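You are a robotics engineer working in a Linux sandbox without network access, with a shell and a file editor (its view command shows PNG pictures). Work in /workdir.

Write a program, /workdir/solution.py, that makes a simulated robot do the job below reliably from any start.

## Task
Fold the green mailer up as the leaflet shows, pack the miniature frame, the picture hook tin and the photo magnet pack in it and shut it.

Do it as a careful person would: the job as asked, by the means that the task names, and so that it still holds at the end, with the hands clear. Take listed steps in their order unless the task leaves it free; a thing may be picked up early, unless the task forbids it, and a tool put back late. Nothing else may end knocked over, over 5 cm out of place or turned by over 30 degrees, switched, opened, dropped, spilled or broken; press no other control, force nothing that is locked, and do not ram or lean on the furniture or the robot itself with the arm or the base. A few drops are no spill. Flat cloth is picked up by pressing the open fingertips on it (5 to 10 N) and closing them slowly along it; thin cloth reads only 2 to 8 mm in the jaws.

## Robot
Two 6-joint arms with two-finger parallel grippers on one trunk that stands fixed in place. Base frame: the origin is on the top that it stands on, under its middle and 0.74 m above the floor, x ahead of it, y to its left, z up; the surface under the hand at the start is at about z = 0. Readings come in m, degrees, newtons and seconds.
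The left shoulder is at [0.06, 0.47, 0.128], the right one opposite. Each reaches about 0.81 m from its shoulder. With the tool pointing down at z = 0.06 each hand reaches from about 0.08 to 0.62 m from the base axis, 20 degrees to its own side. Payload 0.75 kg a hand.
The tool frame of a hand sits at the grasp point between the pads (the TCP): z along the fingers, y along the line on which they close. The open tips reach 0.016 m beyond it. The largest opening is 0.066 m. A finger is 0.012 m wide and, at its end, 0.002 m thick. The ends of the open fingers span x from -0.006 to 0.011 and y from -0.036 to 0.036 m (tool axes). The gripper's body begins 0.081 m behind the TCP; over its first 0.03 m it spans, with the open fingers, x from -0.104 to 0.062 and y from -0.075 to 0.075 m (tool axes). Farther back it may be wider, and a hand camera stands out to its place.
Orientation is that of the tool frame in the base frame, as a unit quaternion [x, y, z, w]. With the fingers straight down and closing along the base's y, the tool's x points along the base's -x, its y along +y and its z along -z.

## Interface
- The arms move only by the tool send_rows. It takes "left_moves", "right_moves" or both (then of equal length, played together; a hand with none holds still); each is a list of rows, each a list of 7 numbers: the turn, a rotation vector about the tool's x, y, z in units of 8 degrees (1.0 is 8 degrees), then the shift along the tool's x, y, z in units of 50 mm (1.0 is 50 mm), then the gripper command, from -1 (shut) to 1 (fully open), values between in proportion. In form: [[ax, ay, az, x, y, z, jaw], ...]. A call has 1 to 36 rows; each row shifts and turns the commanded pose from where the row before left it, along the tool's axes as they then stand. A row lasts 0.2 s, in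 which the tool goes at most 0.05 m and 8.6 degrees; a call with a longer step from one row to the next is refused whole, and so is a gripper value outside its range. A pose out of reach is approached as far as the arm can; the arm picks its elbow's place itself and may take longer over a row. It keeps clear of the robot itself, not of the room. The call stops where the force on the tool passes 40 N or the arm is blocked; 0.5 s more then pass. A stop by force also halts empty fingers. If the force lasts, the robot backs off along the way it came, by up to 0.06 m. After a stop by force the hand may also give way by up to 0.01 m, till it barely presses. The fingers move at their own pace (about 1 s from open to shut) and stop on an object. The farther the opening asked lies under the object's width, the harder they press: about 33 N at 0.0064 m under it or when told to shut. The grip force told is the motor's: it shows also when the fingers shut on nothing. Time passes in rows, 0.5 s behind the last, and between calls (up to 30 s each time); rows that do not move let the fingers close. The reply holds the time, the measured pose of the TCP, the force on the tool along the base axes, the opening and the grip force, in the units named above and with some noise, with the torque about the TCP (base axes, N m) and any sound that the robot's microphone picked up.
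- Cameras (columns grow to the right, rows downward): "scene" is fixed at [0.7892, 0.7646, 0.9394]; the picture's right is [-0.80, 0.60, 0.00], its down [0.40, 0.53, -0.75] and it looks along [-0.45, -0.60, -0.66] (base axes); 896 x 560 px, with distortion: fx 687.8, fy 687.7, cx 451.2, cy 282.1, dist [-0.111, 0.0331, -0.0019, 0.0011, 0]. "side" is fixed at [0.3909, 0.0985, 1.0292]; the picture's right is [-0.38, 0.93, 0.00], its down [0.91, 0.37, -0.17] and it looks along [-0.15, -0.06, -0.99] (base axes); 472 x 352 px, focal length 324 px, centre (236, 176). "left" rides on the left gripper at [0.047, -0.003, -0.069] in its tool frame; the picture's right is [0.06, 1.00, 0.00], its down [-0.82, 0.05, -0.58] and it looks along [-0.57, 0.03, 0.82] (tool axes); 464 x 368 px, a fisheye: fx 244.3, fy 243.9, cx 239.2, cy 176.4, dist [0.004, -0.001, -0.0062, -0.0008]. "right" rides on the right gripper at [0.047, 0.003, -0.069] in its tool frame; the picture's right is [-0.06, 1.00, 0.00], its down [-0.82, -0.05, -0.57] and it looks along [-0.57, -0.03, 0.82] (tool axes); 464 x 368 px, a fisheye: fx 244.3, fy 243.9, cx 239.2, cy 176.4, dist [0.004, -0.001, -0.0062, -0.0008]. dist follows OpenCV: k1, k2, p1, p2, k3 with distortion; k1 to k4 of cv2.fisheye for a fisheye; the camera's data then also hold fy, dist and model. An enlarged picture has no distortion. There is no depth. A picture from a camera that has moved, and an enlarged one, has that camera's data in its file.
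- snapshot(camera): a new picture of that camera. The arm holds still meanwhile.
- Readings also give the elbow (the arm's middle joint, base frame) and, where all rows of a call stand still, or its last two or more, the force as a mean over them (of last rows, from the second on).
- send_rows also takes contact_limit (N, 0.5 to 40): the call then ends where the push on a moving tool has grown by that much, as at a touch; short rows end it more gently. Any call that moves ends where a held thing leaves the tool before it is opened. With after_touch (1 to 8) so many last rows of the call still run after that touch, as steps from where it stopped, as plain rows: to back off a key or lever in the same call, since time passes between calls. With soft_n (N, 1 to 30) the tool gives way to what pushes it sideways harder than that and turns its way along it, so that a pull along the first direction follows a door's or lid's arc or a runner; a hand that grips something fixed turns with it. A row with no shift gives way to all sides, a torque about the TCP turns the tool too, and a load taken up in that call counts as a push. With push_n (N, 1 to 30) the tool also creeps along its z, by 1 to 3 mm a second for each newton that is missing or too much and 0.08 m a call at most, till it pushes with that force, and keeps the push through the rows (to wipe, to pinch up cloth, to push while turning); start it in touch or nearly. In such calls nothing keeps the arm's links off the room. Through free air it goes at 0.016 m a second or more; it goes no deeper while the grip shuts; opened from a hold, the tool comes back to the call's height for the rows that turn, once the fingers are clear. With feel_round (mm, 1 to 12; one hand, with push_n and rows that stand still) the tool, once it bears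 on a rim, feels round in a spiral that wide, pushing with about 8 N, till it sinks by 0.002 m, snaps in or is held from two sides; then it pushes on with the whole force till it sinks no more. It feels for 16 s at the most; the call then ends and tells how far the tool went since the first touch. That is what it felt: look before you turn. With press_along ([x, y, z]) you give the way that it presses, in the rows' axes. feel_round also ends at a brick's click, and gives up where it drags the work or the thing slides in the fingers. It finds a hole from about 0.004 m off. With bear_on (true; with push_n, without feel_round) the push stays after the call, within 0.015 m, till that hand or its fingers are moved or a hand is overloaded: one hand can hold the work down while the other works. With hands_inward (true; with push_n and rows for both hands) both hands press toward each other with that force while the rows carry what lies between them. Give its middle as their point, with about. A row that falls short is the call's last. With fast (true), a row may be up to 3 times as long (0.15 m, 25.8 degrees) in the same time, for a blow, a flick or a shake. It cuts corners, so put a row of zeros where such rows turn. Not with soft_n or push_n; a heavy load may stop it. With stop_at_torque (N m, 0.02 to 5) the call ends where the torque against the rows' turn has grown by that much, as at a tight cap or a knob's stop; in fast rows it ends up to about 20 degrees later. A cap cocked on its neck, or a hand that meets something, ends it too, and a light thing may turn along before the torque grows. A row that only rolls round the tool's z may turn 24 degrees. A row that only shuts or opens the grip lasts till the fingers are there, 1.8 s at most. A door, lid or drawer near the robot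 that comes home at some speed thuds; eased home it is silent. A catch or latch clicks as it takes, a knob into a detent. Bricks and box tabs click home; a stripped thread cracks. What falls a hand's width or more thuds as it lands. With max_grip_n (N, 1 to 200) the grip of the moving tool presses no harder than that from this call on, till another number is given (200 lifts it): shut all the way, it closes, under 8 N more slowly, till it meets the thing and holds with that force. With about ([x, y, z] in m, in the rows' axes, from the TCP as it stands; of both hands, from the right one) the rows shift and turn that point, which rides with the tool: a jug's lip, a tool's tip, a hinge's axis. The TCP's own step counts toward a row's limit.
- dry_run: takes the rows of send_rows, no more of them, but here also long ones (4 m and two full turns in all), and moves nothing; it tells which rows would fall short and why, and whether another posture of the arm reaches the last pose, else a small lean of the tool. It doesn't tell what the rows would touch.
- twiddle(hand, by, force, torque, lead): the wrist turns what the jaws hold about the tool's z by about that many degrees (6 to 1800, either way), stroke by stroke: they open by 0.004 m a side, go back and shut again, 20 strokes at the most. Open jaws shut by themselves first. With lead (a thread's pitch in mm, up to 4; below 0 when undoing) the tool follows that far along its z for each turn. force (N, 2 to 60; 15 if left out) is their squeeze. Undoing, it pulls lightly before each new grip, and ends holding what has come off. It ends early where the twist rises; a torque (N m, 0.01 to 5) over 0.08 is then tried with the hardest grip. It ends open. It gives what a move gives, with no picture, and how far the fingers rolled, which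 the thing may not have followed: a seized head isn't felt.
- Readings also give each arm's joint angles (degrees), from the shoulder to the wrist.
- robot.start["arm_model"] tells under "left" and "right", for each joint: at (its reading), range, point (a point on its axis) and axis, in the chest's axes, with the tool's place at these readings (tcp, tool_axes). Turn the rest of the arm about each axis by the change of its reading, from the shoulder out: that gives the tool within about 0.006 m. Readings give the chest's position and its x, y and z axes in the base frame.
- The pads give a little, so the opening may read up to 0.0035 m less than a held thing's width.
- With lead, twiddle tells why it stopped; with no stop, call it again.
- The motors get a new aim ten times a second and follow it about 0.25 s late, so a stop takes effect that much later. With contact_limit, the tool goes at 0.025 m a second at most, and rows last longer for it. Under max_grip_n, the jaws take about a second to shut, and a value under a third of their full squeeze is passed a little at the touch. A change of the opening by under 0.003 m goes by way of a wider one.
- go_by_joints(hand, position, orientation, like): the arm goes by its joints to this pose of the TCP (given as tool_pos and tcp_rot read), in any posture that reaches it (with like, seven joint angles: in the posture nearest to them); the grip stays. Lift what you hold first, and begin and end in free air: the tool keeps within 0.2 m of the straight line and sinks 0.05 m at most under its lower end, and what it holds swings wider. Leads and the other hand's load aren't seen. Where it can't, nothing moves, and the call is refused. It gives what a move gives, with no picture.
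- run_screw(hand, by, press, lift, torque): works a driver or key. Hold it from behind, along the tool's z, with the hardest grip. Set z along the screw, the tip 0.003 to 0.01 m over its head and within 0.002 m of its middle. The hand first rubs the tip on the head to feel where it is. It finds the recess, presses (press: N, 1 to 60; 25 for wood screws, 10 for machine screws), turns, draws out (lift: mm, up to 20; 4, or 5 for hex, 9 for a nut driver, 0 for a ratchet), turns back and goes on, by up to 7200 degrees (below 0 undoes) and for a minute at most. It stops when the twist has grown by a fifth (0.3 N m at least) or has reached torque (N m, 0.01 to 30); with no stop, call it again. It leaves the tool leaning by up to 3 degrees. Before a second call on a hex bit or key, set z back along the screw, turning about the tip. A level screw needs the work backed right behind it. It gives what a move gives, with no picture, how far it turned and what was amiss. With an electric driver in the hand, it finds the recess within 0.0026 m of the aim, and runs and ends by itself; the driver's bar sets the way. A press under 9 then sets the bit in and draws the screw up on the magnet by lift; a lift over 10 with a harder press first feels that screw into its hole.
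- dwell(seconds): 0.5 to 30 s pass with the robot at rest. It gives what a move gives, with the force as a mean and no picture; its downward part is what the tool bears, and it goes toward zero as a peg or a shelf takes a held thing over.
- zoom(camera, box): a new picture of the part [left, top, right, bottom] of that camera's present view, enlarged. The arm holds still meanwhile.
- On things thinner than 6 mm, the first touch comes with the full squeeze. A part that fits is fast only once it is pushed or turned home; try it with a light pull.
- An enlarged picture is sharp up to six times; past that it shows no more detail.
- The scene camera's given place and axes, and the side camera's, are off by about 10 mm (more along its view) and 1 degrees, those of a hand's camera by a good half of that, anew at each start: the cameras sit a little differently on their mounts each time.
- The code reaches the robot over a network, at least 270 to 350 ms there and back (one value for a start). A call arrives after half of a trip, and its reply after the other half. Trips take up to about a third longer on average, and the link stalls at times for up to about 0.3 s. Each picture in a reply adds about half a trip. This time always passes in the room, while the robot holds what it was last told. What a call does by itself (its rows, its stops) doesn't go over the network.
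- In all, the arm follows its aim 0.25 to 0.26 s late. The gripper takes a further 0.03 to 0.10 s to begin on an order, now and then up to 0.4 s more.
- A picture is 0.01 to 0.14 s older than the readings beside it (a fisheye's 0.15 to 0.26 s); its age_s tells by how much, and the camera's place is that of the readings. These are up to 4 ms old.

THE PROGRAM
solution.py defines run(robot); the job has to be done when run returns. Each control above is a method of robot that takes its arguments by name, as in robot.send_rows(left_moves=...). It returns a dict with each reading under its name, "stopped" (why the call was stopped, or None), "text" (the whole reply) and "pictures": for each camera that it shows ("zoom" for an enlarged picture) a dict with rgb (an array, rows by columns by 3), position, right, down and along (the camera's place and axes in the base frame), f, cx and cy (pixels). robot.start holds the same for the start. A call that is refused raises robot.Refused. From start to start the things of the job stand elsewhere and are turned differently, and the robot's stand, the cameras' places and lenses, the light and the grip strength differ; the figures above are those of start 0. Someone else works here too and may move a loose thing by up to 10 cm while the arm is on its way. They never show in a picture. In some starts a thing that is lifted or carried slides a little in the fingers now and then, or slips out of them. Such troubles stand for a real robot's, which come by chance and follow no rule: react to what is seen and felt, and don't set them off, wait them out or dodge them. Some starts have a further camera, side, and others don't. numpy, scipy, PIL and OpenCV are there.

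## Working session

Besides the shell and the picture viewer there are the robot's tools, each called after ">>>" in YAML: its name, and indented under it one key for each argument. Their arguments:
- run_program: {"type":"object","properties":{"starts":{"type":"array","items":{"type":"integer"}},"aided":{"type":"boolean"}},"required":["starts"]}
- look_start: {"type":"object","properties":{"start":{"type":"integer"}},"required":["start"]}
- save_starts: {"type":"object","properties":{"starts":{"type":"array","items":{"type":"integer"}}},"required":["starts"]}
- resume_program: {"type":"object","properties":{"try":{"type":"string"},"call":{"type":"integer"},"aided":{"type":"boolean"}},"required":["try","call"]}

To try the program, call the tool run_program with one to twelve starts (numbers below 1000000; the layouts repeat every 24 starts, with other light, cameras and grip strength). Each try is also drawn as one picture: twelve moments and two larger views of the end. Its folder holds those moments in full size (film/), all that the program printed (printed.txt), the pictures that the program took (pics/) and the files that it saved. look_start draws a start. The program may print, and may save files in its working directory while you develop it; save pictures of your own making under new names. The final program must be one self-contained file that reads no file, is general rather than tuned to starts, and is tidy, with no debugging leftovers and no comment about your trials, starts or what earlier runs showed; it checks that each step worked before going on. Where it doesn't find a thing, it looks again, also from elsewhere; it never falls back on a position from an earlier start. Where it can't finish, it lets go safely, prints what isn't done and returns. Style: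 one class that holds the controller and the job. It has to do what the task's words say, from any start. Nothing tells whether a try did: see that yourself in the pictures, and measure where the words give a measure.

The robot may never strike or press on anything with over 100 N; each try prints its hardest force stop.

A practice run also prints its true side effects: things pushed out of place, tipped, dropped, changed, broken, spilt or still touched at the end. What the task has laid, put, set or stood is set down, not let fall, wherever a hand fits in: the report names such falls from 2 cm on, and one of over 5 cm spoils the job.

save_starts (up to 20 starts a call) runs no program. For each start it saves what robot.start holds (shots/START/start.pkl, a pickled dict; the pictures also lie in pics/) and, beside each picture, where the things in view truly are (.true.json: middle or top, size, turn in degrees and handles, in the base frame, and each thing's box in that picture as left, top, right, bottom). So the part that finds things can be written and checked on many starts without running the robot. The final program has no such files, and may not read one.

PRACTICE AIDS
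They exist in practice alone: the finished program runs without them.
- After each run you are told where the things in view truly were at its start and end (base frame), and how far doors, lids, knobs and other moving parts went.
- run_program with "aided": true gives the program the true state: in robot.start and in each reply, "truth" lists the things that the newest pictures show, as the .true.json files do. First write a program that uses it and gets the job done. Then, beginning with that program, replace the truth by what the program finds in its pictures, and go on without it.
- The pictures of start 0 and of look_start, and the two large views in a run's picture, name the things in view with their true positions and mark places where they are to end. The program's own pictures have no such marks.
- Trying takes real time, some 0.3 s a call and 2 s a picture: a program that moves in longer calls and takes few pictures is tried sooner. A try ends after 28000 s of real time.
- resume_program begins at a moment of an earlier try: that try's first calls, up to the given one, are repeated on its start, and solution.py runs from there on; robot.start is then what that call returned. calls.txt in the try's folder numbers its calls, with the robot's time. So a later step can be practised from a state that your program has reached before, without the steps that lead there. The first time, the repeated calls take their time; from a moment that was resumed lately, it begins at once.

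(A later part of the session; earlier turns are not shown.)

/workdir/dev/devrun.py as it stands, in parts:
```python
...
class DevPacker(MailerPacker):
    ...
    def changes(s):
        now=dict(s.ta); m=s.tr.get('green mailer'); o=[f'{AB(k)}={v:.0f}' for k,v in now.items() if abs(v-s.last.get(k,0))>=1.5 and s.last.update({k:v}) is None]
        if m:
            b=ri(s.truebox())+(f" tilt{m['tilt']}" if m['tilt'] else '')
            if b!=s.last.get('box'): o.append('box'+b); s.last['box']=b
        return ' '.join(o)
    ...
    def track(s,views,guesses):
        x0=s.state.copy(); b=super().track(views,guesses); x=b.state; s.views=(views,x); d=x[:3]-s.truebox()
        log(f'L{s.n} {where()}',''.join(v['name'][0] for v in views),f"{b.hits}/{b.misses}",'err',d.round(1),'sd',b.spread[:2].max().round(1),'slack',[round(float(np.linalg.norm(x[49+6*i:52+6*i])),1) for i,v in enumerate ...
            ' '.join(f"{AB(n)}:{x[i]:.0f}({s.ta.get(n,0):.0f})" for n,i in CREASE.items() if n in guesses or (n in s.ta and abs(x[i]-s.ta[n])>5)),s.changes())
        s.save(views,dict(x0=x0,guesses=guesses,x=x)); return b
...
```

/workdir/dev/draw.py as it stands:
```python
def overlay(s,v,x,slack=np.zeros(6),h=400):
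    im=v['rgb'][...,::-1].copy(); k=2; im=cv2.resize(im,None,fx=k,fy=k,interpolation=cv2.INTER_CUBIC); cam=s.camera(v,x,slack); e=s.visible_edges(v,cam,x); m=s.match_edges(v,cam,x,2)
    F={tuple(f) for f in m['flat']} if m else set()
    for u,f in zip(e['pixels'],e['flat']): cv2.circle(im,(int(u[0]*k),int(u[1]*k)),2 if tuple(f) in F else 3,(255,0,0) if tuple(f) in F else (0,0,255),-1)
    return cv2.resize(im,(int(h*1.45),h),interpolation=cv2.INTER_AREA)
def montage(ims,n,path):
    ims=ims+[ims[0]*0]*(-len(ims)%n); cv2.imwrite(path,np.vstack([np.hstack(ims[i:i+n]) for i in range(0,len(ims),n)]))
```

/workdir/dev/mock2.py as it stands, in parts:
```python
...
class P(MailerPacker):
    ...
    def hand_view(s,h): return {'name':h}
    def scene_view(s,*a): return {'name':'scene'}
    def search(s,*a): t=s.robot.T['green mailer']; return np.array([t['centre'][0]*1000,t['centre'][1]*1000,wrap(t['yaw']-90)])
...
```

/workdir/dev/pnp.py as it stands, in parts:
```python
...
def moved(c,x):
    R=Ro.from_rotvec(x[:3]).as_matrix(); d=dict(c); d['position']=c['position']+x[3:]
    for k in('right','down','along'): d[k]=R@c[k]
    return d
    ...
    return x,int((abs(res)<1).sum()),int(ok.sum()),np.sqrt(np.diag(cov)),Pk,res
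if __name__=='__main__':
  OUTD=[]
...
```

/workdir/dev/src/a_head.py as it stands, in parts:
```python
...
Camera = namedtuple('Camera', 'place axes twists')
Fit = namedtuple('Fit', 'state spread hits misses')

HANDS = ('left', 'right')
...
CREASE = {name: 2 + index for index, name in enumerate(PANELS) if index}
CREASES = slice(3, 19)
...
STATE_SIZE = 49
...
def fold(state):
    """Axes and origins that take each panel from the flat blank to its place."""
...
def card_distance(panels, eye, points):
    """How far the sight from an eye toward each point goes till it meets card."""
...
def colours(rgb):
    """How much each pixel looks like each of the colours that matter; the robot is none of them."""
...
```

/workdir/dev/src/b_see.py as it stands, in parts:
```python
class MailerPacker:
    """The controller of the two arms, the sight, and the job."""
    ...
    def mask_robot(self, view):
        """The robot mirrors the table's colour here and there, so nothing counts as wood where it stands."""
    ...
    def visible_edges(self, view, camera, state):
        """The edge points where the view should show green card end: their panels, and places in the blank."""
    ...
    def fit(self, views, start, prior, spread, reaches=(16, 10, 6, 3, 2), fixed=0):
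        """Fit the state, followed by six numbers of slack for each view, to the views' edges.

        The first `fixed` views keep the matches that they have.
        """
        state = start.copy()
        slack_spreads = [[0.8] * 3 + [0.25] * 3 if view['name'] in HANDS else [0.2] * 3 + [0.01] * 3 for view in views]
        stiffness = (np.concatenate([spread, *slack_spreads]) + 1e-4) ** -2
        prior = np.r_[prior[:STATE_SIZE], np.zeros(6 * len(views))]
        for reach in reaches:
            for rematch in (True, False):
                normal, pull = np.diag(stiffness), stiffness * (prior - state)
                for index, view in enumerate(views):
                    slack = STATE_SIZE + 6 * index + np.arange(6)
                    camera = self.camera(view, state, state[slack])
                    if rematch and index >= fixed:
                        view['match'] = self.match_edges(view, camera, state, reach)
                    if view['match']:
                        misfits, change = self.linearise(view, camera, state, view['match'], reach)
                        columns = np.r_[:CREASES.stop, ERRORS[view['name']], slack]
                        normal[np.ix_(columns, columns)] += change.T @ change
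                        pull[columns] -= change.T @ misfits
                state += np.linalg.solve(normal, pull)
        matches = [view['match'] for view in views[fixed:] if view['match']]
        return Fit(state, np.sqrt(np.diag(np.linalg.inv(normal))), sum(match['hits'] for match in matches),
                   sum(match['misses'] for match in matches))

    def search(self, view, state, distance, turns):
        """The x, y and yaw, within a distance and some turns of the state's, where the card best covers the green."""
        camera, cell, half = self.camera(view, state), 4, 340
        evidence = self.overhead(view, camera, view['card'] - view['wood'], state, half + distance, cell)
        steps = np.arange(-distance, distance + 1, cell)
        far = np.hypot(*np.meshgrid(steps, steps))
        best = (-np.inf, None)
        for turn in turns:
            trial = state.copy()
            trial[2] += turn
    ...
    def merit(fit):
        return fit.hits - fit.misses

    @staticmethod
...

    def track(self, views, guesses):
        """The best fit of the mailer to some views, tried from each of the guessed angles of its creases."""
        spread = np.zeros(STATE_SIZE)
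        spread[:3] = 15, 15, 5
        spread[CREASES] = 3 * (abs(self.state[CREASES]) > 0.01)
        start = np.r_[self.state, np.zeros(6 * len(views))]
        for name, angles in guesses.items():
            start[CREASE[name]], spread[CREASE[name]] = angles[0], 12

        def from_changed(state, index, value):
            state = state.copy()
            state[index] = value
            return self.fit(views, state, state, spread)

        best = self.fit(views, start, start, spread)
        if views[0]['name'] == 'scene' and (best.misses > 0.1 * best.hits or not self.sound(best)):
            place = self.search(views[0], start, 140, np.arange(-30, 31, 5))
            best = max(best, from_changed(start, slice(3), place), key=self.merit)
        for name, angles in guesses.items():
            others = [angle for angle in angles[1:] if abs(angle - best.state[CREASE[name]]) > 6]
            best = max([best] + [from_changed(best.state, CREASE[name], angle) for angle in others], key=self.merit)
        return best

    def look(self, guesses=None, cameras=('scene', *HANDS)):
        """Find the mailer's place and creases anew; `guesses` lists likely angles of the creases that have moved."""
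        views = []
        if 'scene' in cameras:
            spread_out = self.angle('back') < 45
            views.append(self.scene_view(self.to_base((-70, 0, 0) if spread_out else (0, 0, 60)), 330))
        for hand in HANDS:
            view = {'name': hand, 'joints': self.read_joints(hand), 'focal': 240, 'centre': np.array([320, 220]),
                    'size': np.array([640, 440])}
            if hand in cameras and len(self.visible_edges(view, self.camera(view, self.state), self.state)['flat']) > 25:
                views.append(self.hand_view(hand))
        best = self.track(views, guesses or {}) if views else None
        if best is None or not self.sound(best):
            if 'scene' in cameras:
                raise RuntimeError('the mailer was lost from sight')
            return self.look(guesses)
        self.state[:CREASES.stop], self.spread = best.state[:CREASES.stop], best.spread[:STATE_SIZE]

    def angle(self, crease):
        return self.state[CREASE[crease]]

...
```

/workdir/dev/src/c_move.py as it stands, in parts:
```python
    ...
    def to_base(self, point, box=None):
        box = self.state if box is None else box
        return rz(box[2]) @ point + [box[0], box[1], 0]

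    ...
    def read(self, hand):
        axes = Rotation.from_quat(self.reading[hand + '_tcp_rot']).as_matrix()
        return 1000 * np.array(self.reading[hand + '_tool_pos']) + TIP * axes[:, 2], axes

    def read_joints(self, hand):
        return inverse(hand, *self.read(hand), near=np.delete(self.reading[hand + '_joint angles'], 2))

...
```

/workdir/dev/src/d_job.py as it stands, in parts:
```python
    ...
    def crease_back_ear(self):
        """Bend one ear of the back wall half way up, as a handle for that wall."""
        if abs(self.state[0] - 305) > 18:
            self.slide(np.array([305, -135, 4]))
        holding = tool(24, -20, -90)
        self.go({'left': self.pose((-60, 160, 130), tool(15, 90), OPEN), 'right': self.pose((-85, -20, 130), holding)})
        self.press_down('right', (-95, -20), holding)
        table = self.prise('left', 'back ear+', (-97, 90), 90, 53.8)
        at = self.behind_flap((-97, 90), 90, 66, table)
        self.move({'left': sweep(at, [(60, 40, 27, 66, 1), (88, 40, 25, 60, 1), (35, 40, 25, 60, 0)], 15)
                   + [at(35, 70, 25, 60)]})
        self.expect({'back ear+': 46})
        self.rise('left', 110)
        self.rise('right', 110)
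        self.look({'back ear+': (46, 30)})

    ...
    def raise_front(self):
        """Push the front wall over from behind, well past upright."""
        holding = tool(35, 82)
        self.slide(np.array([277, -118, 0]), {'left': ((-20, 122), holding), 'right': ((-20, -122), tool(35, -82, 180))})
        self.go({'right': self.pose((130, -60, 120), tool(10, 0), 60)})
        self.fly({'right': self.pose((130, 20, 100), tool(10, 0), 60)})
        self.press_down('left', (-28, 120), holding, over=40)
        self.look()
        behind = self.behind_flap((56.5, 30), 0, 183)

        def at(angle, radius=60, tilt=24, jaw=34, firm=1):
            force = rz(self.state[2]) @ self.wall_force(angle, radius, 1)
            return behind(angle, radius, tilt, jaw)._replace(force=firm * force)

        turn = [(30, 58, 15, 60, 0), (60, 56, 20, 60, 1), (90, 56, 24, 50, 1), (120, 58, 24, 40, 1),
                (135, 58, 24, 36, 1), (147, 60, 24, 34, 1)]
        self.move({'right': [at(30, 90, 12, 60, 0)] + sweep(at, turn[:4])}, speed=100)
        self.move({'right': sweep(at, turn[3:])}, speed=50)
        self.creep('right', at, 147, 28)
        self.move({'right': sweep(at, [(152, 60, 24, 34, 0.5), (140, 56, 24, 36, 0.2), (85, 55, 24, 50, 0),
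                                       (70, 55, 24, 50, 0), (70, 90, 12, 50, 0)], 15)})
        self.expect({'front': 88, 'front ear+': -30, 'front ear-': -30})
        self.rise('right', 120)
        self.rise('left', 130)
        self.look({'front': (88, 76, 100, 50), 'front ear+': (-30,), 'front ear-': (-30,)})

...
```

```bash
cd /workdir; cat dev/mock2.py dev/draw.py; sed -n 105,127p dev/job.py
```

```text
"offline run on ideal arms over layouts: reach, limits, collisions"
import os,sys,pickle,json,glob,traceback; os.chdir('/tmp')
exec(compile(''.join(open(f).read() for f in sorted(glob.glob('/workdir/dev/src/*.py'))),'sol','exec'))
from scipy.spatial import cKDTree
_c=open('/workdir/dev/chk.py').read(); _n={'np':np}; exec(_c[_c.index('def grid'):_c.index('def pdist')],_n)
_h=_n['hand'](0); _r=np.random.RandomState(0); C0=np.vstack(list(_h.values())); _k=_r.rand(len(C0))<0.15; FG=(np.sign(C0[:,1])*(np.arange(len(C0))<len(_h['fing'])))[_k]; C0=C0[_k]
def ri(v): return str(np.round(v).astype(int).tolist()).replace(' ','')
def segd(P,a,b): u=np.clip((P-a)@(b-a)/((b-a)@(b-a)),0,1); return np.linalg.norm(P-a-u[:,None]*(b-a),axis=1).min()
SEEN={}
class Mock:
    Refused=KeyError
    def cloud(m,h): p,R=m.P[h]; return (C0+np.outer(FG,[0,m.jaw[h]/2,0])+[0,0,15])@R.T+p
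    def __init__(m,st):
        m.st=st; m.jaw={'left':66,'right':66}; m.start=pickle.load(open(f'/workdir/shots/{st}/start.pkl','rb')); m.T={t['name']:t for f in glob.glob(f'/workdir/shots/{st}/pics/*.true.json') for t in json.load(open(f))['things']}
        m.q={h:np.delete(m.start[h+'_joint angles'],2) for h in HANDS}; m.P={h:(np.array(m.start[h+'_tool_pos'])*1000,Rotation.from_quat(m.start[h+'_tcp_rot']).as_matrix()) for h in HANDS}; m.n=0; m.t=0
    def reply(m):
        r={'time':m.t,'stopped':None,'text':'click','pictures':{'scene':0}}; m.n+=1; m.t+=1
        for h in HANDS: r.update({h+'_tool_pos':m.P[h][0]/1000,h+'_tcp_rot':Rotation.from_matrix(m.P[h][1]).as_quat(),h+'_joint angles':np.insert(m.q[h],2,0),h+'_force':np.zeros(3),h+'_gripper_width':0.055})
        return r
    def send_rows(m,left_moves=None,right_moves=None):
        Ws={h:{} for h in HANDS}
        for i in range(len(left_moves or right_moves)):
            m.t+=.2
            for h,rows in(('left',left_moves),('right',right_moves)):
                if not rows: continue
                r=rows[i]; W=Ws[h]; m.jaw[h]=(r[6]+1)*33
                p,R=m.P[h]; p=p+R@np.array(r[3:6])*50; R=R@rotation(np.array(r[:3])*8); m.P[h]=(p,R); q=inverse(h,p+TIP*R[:,2],R,m.q[h])
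                low=lambda k,v,lim: W.__setitem__(k,min(W.get(k,999),round(v))) if v<lim else 0
                rr=np.hypot(*(p-200*R[:,2]-[60,470*SIDE[h],0])[:2])
                low('rmin',rr,175); low('rmax-',-rr,-565); low('q5',abs(q[4]),14)
                low(f'limit{np.argmin(np.minimum(q-JOINT_LOW,JOINT_HIGH-q))+1}',min((q-JOINT_LOW).min(),(JOINT_HIGH-q).min()),5); m.q[h]=q
                C=m.cloud(h); J=forward(h,q)[2]; low('self',segd(C[C0[:,0]<-60],J[2],J[3]),65)
                low('mast',(np.hypot(C[:,0],C[:,1])-np.where(C[:,2]<80,45,22)).min(),20); low('table',C[C0[:,2]<-70,2].min()+max(0,-(p+R[:,2]*TIP)[2]),8)
                o=HANDS[h=='left']
                if np.linalg.norm(p-m.P[o][0])<330: low('hands',cKDTree(C).query(m.cloud(o))[0].min(),12)
        if os.environ.get("Q"): print(m.n,{h[0]:ri(m.q[h]) for h in HANDS})
        for h,W in Ws.items():
            for k,v in W.items(): SEEN.setdefault((' '.join(f'{f.name}:{f.lineno}' for f in traceback.extract_stack() if f.filename=='sol' and f.name not in('move','fly','go','play','call','insist','<lambda>')),h[0],k),[]).append(f'{m.st}:{v}')
        return m.reply()
    def go_by_joints(m,hand,position,orientation,like):
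        R=Rotation.from_quat(orientation).as_matrix(); m.P[hand]=(np.array(position)*1000,R); m.q[hand]=inverse(hand,m.P[hand][0]+TIP*R[:,2],R,np.delete(like,2)); return m.reply()
    def dwell(m,seconds): return m.reply()
    def snapshot(m,camera): return m.reply()
class P(MailerPacker):
    nl=0
    def look(s,g=None,cameras=None): s.nl+=1; s.expect({k:v[0] for k,v in (g or {}).items()})
    def view_of(s,n,p): return {'name':n}
    def hand_view(s,h): return {'name':h}
    def scene_view(s,*a): return {'name':'scene'}
    def search(s,*a): t=s.robot.T['green mailer']; return np.array([t['centre'][0]*1000,t['centre'][1]*1000,wrap(t['yaw']-90)])
    def add_view(s,V,x,v): V.append(v); return x.copy()
    def calibrate(s,V,x,*a): return Fit(x,x,0,0)
    def find_table_edge(s,V): return [340,420,460][s.robot.st%3]
    def find_thing(s,v,n,*a):
        t=s.robot.T.get(n) or s.robot.T['picture hook tin']; return np.array([t['centre'][0]*1000,t['centre'][1]*1000,t['yaw']])
for st in [int(a) for a in sys.argv[1:]] or [i for i in range(24) if i!=21]:
    M=Mock(st); s=P(M)
    try:
        for n,f in s.steps(): f()
        if len(sys.argv)>1: print(st,'ok',M.n,'calls',s.nl,'looks',round(M.t),'s')
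    except Exception as e: print(st,'FAIL',repr(e)[:150],[f'{f.name}:{f.lineno}' for f in traceback.extract_tb(e.__traceback__)[1:]])
for k,v in SEEN.items(): print(*k,len(v),' '.join(sorted(v,key=lambda x:int(x.split(':')[1]))[:5]))
def overlay(s,v,x,slack=np.zeros(6),h=400):
    im=v['rgb'][...,::-1].copy(); k=2; im=cv2.resize(im,None,fx=k,fy=k,interpolation=cv2.INTER_CUBIC); cam=s.camera(v,x,slack); e=s.visible_edges(v,cam,x); m=s.match_edges(v,cam,x,2)
    F={tuple(f) for f in m['flat']} if m else set()
    for u,f in zip(e['pixels'],e['flat']): cv2.circle(im,(int(u[0]*k),int(u[1]*k)),2 if tuple(f) in F else 3,(255,0,0) if tuple(f) in F else (0,0,255),-1)
    return cv2.resize(im,(int(h*1.45),h),interpolation=cv2.INTER_AREA)
def montage(ims,n,path):
    ims=ims+[ims[0]*0]*(-len(ims)%n); cv2.imwrite(path,np.vstack([np.hstack(ims[i:i+n]) for i in range(0,len(ims),n)]))
    T=[(0,52,-12,0,0),(45,35,8,1.5,14),(88,5,22,2,10),(128,-20,22,4,5),(150,-38,17,3,0)]
    s.move(left=sweep(f,T[:4]),v=.07); s.show('128'); Rp=tool(25,-132,-152+s.yaw); O2,yaw2=s.O,s.yaw
    def p(th,k=1,gap=3,r=62): s.O,s.yaw=O2,yaw2; return s.pose(arc((-56.5,10,1.5),(-1,0,0),r,th)+arc((0,0,0),(-1,0,0),-gap,th+90),Rp,0,F=k*wallF(th,r,-1))
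    s.move(right=[s.rel('right',(0,0,30),F=(0,0,0)),s.pose((-10,-230,70),Rh,0),s.pose((-70,-200,80),tool(15,-132,-152+s.yaw),0),s.pose((-55,10,80),Rp,0),p(128,0,15)]); s.settle('right')
    A=sweep(f,T[3:],5); s.move(left=A,right=[p(t) for t in np.linspace(128,152,len(A))],v=.04); s.show('150')
    c=f(158,-45,17,jaw=18); c.R=A[-1].R
    s.move(left=[c],right=[p(153)],v=.04,hold=2); creep(s,'right','back',p,153,153); s.look('press',at=(-30,20,60),size=220); s.show('press')
    s.move(left=[f(150,-38,17,jaw=18)]+[f(150,-38,17)]*4,right=[p(152,.5)],v=.05); s.show('again')
    s.move(left=[f(140,-34,18,2),f(128,-28,22,3),f(128,-28,22,3),f(128,-28,22,3)],right=[p(143,.2),p(128,0,15),s.pose((-60,-60,90),Rp,0),s.pose((-60,-220,110),tool(10,-120,-120),0)],v=.12)
    s.move(left=sweep(f,[(128,-28,22,3),(95,-25,22,0)],15),v=.1); s.move(left=[f(95,-25,22,jaw=30)]*4+[f(95,-25,22,jaw=30,lift=70)],v=.1); s.look('free',at=(-60,20,60),size=220); s.show('free')
    s.move(left=s.pose((-60,290,190),tool(40,70,180),0),right=s.pose((60,-200,130),tool(10,-45,-45),0)); branch(s,'left',s.pose((-20,280,200),tool(25,90,0),0),1); s.mark('back')
def front0(s,over=False):
    Rh=tool(35,82,0)
    for h in HANDS: s.settle(h)
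    s.sync(); go(s,left=s.pose((-15,20,110),Rh,0),right=s.pose((135,-45,110),tool(10,0,0),66))
    brace(s,'left',(-15,15),Rh,via=30); s.show('held')
    zt=(scoop if over else prise)(s,'right',(56.5,-45),0,0,'front',71); f=flap(s,(56.5,-45),0,0,183,zt)
    s.move(right=sweep(f,[(70,56,25,60,1),(98,56,25,50,1),(40,56,25,50,0)],15)+[f(40,85,20,50)],v=.12); away(s,'right',110); away(s,'left',110); s.show('front0'); s.mark('front0')
def front(s,Y=30):
    Rh=tool(35,82,0)
    s.sync(); go(s,left=s.pose((-25,150,130),Rh,0),right=s.pose((70,-60,130),tool(10,0,0),60))
    drag(s,(0.277,-0.118),z=45,left=((-20,122),Rh)); s.fly(right=s.pose((130,Y-10,100),tool(10,0,0),60))
    brace(s,'left',(-28,120),Rh,via=40); s.show('held')
```

```bash
cd /workdir; nproc
cat > dev/relook.py <<'E'
"relook.py pkl...: replay saved looks; env P=1 draws /tmp/m.jpg"
import os,sys,pickle,glob,time
exec(compile(''.join(open(f).read() for f in sorted(glob.glob('/workdir/dev/src/*.py'))),'sol','exec'))
exec(open('/workdir/dev/draw.py').read())
AB=lambda n:n.replace('front ear','fe').replace('back ear','be').replace('front','F').replace('back','B').replace('outer','o').replace('inner','i').replace('top','t').replace('wing','w')
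def load(f):
    d=pickle.load(open(f,'rb')); s=MailerPacker.__new__(MailerPacker); s.state=d['x0'][:49].copy(); s.mounts=d['mounts']; s.scene=d['scene']; V=[]
    for v in d['views']:
        rgb=cv2.imdecode(v['jpg'],1)[...,::-1]; v={**v,**colours(rgb),'rgb':rgb}; s.reading=v['reading']; s.mask_robot(v); V.append(v)
    return s,V,d
def pics(s,V,x): return [overlay(s,v,x,x[49+6*i:55+6*i]) for i,v in enumerate(V)]
if __name__=='__main__':
  ims=[]
  for f in sys.argv[1:]:
    s,V,d=load(f)
    if 'guesses' not in d: continue
    t=time.time(); b=s.track(V,d['guesses']); x=b.state
    print(f.split('runs/')[-1],d['where'],''.join(v['name'][0] for v in V),f'{b.hits}/{b.misses}',(x[:3]-d['box']).round(1),' '.join(f"{AB(n)}:{x[i]:.0f}({d['ta'].get(n,0):.0f})" for n,i in CREASE.items() if n in d['guesses'] or abs(x[i]-d['ta'].get(n,0))>5),f'{time.time()-t:.1f}s')
    if os.environ.get('P'): p=pics(s,V,x); ims+=p+[p[0]*0]*(3-len(p))
  if ims: montage(ims,3,'/tmp/m.jpg')
E
P=1 python3 dev/relook.py runs/069_start2/look0264.pkl runs/069_start16/look0239.pkl runs/069_start5/look0279.pkl
```

```text
2
069_start2/look0264.pkl fold_ear:1122 slr 379/73 [ 5.3 -3.4 -0.6]  0.2s
069_start16/look0239.pkl fold_ear:1140 slr 375/50 [-4.1 -4.6 -1.3] fe+:14(-31) w+:-0(12) 0.3s
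069_start5/look0279.pkl fold_ear:1140 slr 398/82 [5.8 1.7 0.6] fe+:90(-37) w+:0(16) 0.3s
```

View /tmp/m.jpg

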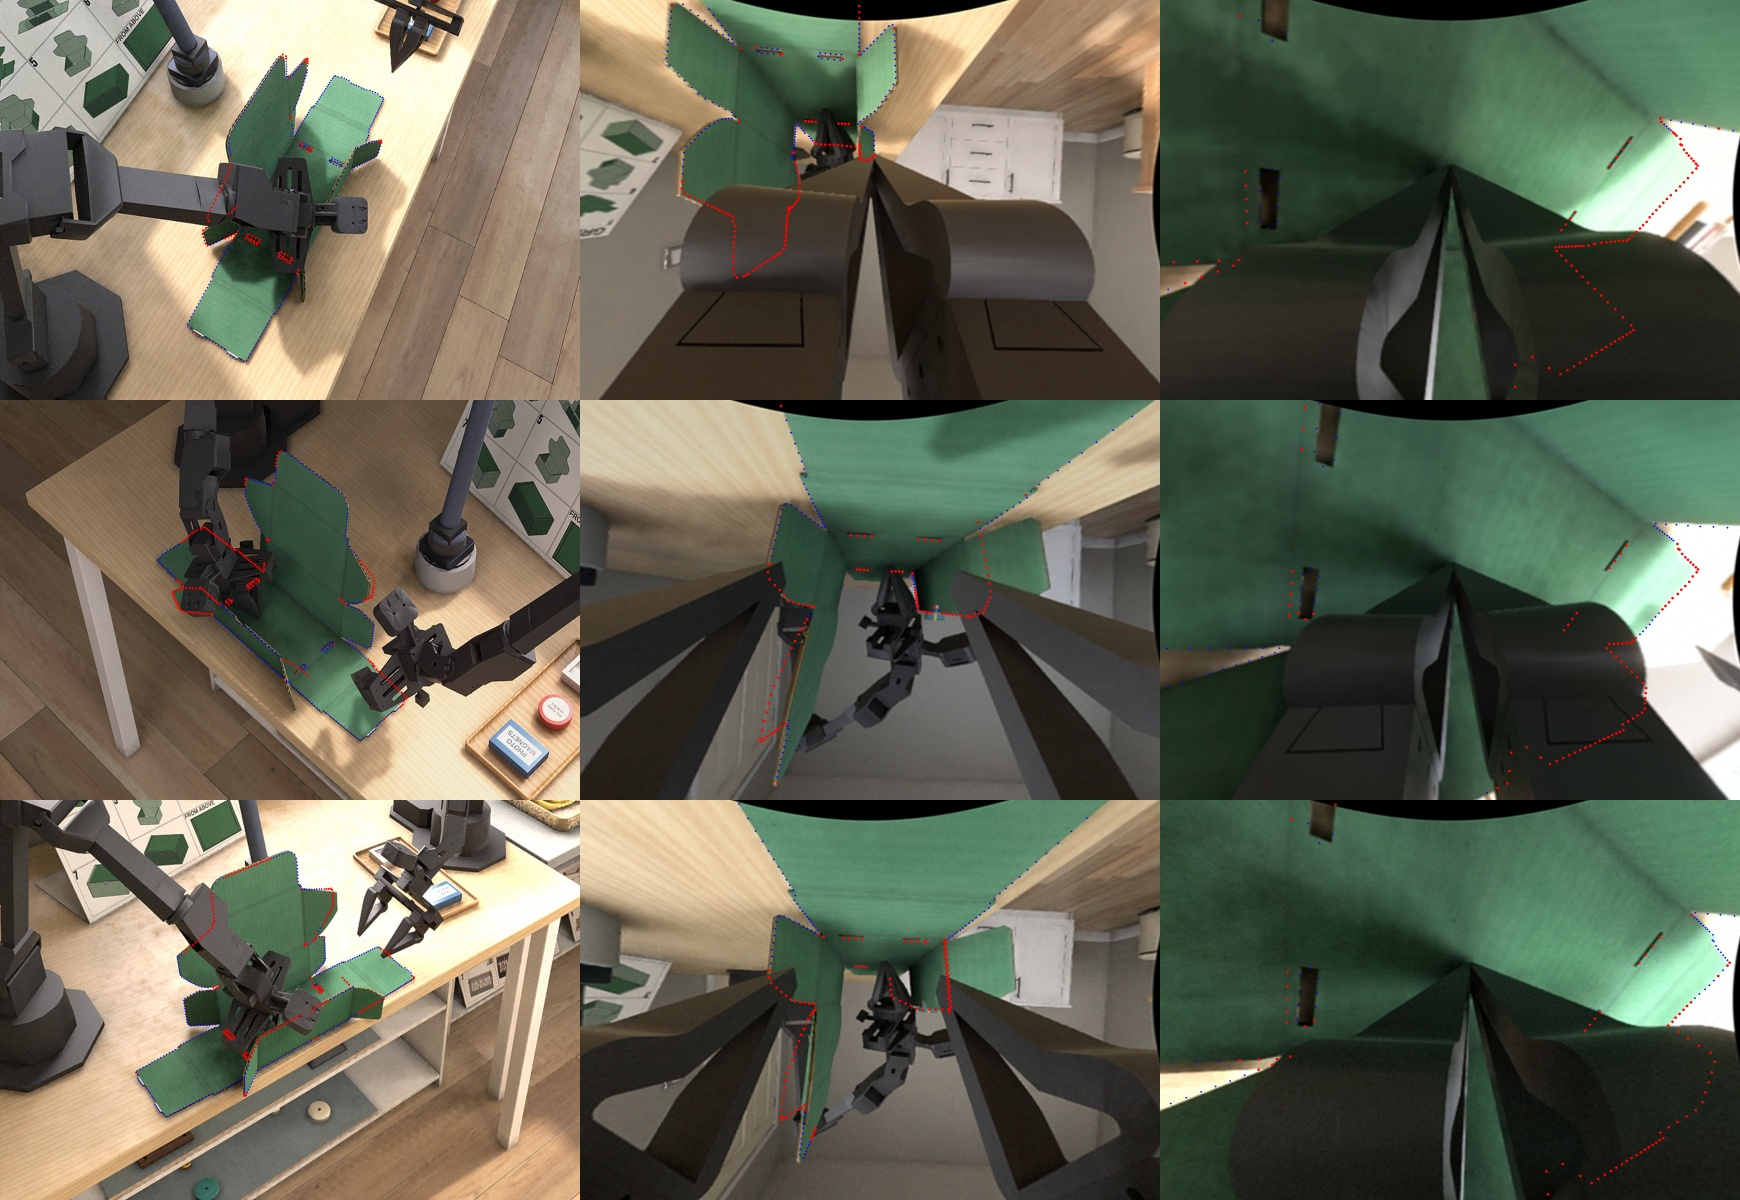

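```bash
cd /workdir; python3 - <<'E'
import re
def sub(f,a,b,n=1):
    s=open(f).read(); assert s.count(a)>=1,(f,a); assert n!=1 or s.count(a)==1,(f,a,s.count(a)); open(f,'w').write(s.replace(a,b))
A,B,C,D=[f'dev/src/{x}.py' for x in('a_head','b_see','c_move','d_job')]
sub(A,"'state spread hits misses')","'state spread hits misses stray')")
sub(B,"""        matches = [view['match'] for view in views[fixed:] if view['match']]
        return Fit(state, np.sqrt(np.diag(np.linalg.inv(normal))), sum(match['hits'] for match in matches),
                   sum(match['misses'] for match in matches))
""","""        matches = [view['match'] for view in views[fixed:] if view['match']]
        return Fit(state, np.sqrt(np.diag(np.linalg.inv(normal))), sum(match['hits'] for match in matches),
                   sum(match['misses'] for match in matches), sum(self.stray(view, state) for view in views[fixed:]))

    def stray(self, view, state):
        \"\"\"How many spots of a view are green where the model has no card, or wood where it has.\"\"\"
        camera = self.camera(view, state)
        card, wood = (view[colour][5::10, 5::10].ravel() > 0.7 for colour in ('card', 'wood'))
        pixels = np.dstack(np.meshgrid(*(np.arange(5, size, 10) + 0.5 for size in view['size']))).reshape(-1, 2)
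        sights = np.c_[(pixels - view['centre']) / view['focal'], np.ones(len(pixels))] @ camera.axes.T
        covered = np.isfinite(card_distance(fold(state), camera.place, camera.place + sights))
        return (card & ~covered).sum() + (wood & covered).sum()
""")
sub(B,"        return fit.hits - fit.misses\n","        return fit.hits - fit.misses - fit.stray\n")
s=open(B).read()
i=s.index("    def track(self"); j=s.index("    def angle(self")
s=s[:i]+'''    def track(self, views, guesses):
        """The best fit of the mailer to some views, tried from each of the guessed angles of its creases."""
        spread = np.zeros(STATE_SIZE)
        spread[:3] = 15, 15, 5
        spread[CREASES] = 3 * (abs(self.state[CREASES]) > 0.01)
        start = np.r_[self.state, np.zeros(6 * len(views))]

        def improve(best, changes):
            state = (start if best is None else best.state).copy()
            state[list(changes)] = list(changes.values())
            free = spread.copy()
            free[[index for index in changes if index >= CREASES.start]] = 12
            fit = self.fit(views, state, state, free)
            return fit if best is None or self.merit(fit) > self.merit(best) + 2 else best

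        def column(rank):
            return {CREASE[name]: angles[min(rank, len(angles) - 1)] for name, angles in guesses.items()}

        spread[list(column(0))] = 12
        best = improve(None, column(0))
        if views[0]['name'] == 'scene' and best.misses > 0.1 * best.hits:
            best = improve(best, dict(enumerate(self.search(views[0], best.state, 140, np.arange(-30, 31, 5)))))
        for rank in range(1, max(map(len, guesses.values()), default=0)):
            best = improve(best, column(rank))
        for name, angles in guesses.items():
            for angle in angles if len(guesses) > 1 else ():
                if abs(angle - best.state[CREASE[name]]) > 10:
                    best = improve(best, {CREASE[name]: angle})
        for index in CREASE.values():
            for change in (-15, 15, -40, 40):
                if best.misses > 0.15 * best.hits:
                    best = improve(best, {index: best.state[index] + change})
        return best

    def look(self, guesses=None):
        """Find the mailer's place and creases anew; `guesses` lists likely angles of the creases that have moved."""
        spread_out = self.angle('back') < 45
        views = [self.scene_view(self.to_base((-70, 0, 0) if spread_out else (0, 0, 60)), 330)]
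        for hand in HANDS:
            view = {'name': hand, 'joints': self.read_joints(hand), 'focal': 240, 'centre': np.array([320, 220]),
                    'size': np.array([640, 440])}
            in_sight = self.visible_edges(view, self.camera(view, self.state), self.state)['flat']
            if len(in_sight) > 25 and not (self.holder and self.holder[0] == hand):
                views.append(self.hand_view(hand))
        best = self.track(views, guesses or {})
        if best.hits < 30 or best.misses > 0.5 * best.hits:
            raise RuntimeError('the mailer was lost from sight')
        self.state[:CREASES.stop], self.spread = best.state[:CREASES.stop], best.spread[:STATE_SIZE]

'''+s[j:]
open(B,'w').write(s)
sub('dev/mock2.py',"Fit(x,x,0,0)","Fit(x,x,0,0,0)")
sub('dev/relook.py',"t=time.time(); b=s.track(V,d['guesses']); x=b.state","""if os.environ.get('NR'): V=[v for v in V if v['name']!='right']
    if os.environ.get('G'): d['guesses']=eval(os.environ['G'])
    t=time.time(); b=s.track(V,d['guesses']); x=b.state""")
sub('dev/relook.py',"{b.hits}/{b.misses}","{b.hits}/{b.misses}/{b.stray}")
E
NR=1 G="{'front ear+':(90,70,45,10,-30)}" python3 dev/relook.py runs/069_start2/look0273.pkl runs/069_start16/look0239.pkl runs/069_start5/look0279.pkl;  NR=1 G="{'back ear+':(90,70,45,10,-30)}" python3 dev/relook.py runs/069_start2/look0285.pkl runs/069_start16/look0251.pkl runs/069_start5/look0291.pkl; python3 dev/relook.py runs/069_start2/look0[12]*.pkl
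```

```text
069_start2/look0273.pkl fold_ear:1140 sl 308/24/121 [ 4.3 -2.8 -0.6] fe+:78(75) w+:0(7) 0.2s
069_start16/look0239.pkl fold_ear:1140 sl 352/32/126 [-4.1 -5.1 -1.3] fe+:-34(-31) w+:0(12) 0.4s
069_start5/look0279.pkl fold_ear:1140 sl 400/40/113 [5.6 1.8 0.6] fe+:-35(-37) w+:0(16) 0.4s
069_start2/look0285.pkl fold_ear:1140 sl 248/35/160 [ 5.5 -2.2 -0.3] fe+:82(75) be+:23(5) w+:0(7) fe-:-28(-36) be-:-50(-36) 0.9s
069_start16/look0251.pkl fold_ear:1140 sl 286/26/106 [-3.2 -3.6 -1.1] be+:23(5) 2.1s
069_start5/look0291.pkl fold_ear:1140 sl 372/44/176 [5.5 1.8 0.1] F:105(83) tuck:-6(0) fe+:90(-37) be+:86(83) w+:0(16) 1.4s
069_start2/look0107.pkl prise:950 slr 373/4/196 [ 4.5 -2.5 -0.7] F:46(46) 0.3s
069_start2/look0113.pkl crease_front:997 slr 394/15/160 [ 4.4 -2.4 -0.5] F:44(45) 0.2s
069_start2/look0116.pkl slide:867 slr 393/16/165 [ 4.4 -2.4 -0.6]  0.1s
069_start2/look0120.pkl slide:875 slr 509/5/158 [ 4.6 -3.1 -0.7]  0.1s
069_start2/look0125.pkl slide:879 slr 255/23/169 [ 4.3 -2.8 -0.7]  0.1s
069_start2/look0129.pkl slide:879 slr 281/29/161 [ 4.3 -3.  -0.1]  0.2s
069_start2/look0133.pkl slide:879 slr 282/28/161 [ 4.3 -3.  -0.4]  0.1s
069_start2/look0137.pkl slide:879 slr 279/30/165 [ 4.  -3.4 -1.1]  0.2s
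069_start2/look0141.pkl slide:893 slr 554/9/131 [ 4.5 -3.1 -1. ]  0.1s
069_start2/look0149.pkl prise:940 slr 418/4/132 [ 4.3 -3.2 -1. ]  0.1s
069_start2/look0160.pkl prise:950 slr 439/12/285 [ 4.9 -2.6 -0.9] be+:46(48) 0.2s
069_start2/look0166.pkl crease_back_ear:1013 slr 521/3/107 [ 4.8 -3.6 -1. ] be+:39(39) 0.2s
069_start2/look0174.pkl raise_back:1043 slr 475/6/171 [ 4.7 -4.  -0.9]  0.1s
069_start2/look0178.pkl raise_back:1054 slr 464/11/208 [ 4.6 -3.6 -0.9]  0.1s
069_start2/look0184.pkl raise_back:1060 slr 363/26/218 [ 4.1 -2.6 -0.5] B:130(-0) lid:-0(0) be+:-18(-20) 0.7s
069_start2/look0209.pkl raise_back:1088 slr 470/20/132 [ 4.5 -3.7 -0.3] B:96(96) lid:-0(0) be+:-24(-25) be-:-36(-37) 0.3s
069_start2/look0212.pkl slide:867 slr 470/18/148 [ 4.4 -3.7 -0.3]  0.1s
069_start2/look0216.pkl slide:875 slr 403/17/186 [ 4.3 -2.9 -0.4]  0.1s
069_start2/look0221.pkl slide:879 slr 309/51/208 [ 3.9 -3.3 -0.2]  6.2s
069_start2/look0225.pkl slide:879 slr 331/47/239 [ 4.7 -3.3 -0.5] B:91(96) 3.3s
069_start2/look0229.pkl slide:879 slr 327/51/223 [ 5.  -2.9 -1. ] B:90(96) 6.0s
069_start2/look0233.pkl slide:893 slr 482/33/192 [ 4.5 -3.3 -0.2] B:90(96) 0.1s
069_start2/look0241.pkl raise_front:1097 slr 338/47/297 [ 4.4 -1.9 -0.1]  0.3s
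069_start2/look0256.pkl raise_front:1114 slr 418/26/162 [ 4.9 -2.2 -0.6] F:94(94) fe+:-28(-35) fe-:-33(-35) 0.4s
069_start2/look0264.pkl fold_ear:1122 slr 388/67/219 [ 5.7 -3.8 -0.4]  5.2s
069_start2/look0273.pkl fold_ear:1140 slr 333/38/190 [ 4.3 -3.  -0.6] fe+:78(75) w+:0(7) 0.4s
069_start2/look0276.pkl fold_ear:1122 slr 322/35/191 [ 4.3 -3.1 -0.7] w+:0(7) 0.2s
069_start2/look0285.pkl fold_ear:1140 slr 285/56/217 [ 5.1 -3.8 -0.2] fe+:80(75) be+:3(5) 4.8s
```

```bash
cd /workdir; P=1 python3 dev/relook.py runs/069_start2/look0225.pkl runs/069_start2/look0285.pkl runs/069_start5/look0291.pkl; grep -A12 "== 4" runs/069_start2/log.txt | cut -c1-170
```

```text
069_start2/look0225.pkl slide:879 slr 331/47/239 [ 4.7 -3.3 -0.5] B:91(96) 3.7s
069_start2/look0285.pkl fold_ear:1140 slr 285/56/217 [ 5.1 -3.8 -0.2] fe+:80(75) be+:3(5) 5.6s
069_start5/look0291.pkl fold_ear:1140 slr 393/78/193 [5.2 1.5 0.1] tuck:-6(0) fe+:90(-37) be+:85(83) w+:9(16) 5.3s
== 4 the front wall
L212 slide:867 slr 472/17 err [ 4.4 -3.7 -0.3] sd 0.4 slack [1.0, 2.1]  
 m213 slide:874 L[-22,121,118] e[-2,-1,-2] F[-4,7,0] w0 | R[-17,-119,121] e[3,3,1] F[7,2,-1] w0 
L216 slide:875 slr 401/17 err [ 4.2 -2.9 -0.4] sd 0.4 slack [0.9, 1.7]  
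 m217 slide:876 L[-18,123,17] e[2,1,1] F[0,0,3] w0 | R[-20,-123,19] e[0,-1,3] F[1,1,3] w0 
 m218 slide:877 L[-19,126,6] e[1,4,2] F[-3,6,17] w0 | R[-21,-127,5] e[-1,-5,1] F[-4,-3,29] w0 
L221 slide:879 slr 307/51 err [ 4.  -3.3 -0.3] sd 0.4 slack [1.5, 1.3]  
 m222 slide:889 L[-35,154,6] e[7,6,0] F[5,-6,7] w0 | R[-40,-106,6] e[11,-10,0] F[8,-7,14] w0 box[282,-119,1]
L225 slide:879 slr 326/48 err [ 4.8 -3.3 -0.5] sd 0.3 slack [0.8, 1.0] B:91(96) 
 m226 slide:889 L[-30,141,6] e[7,7,0] F[7,-5,5] w0 | R[-32,-120,6] e[12,-10,0] F[10,-3,15] w0 box[274,-114,1]
L229 slide:879 slr 331/57 err [ 5.  -2.9 -1. ] sd 0.3 slack [0.7, 0.9] B:90(96) box[273,-114,1]
 m230 slide:891 L[-20,135,125] e[3,0,0] F[0,-2,-5] w0 | R[-20,-126,124] e[2,0,-1] F[1,0,-5] w0 box[272,-113,0]
L233 slide:893 slr 484/29 err [ 4.4 -3.3 -0.2] sd 0.3 slack [0.6, 1.9] B:90(96) 
```

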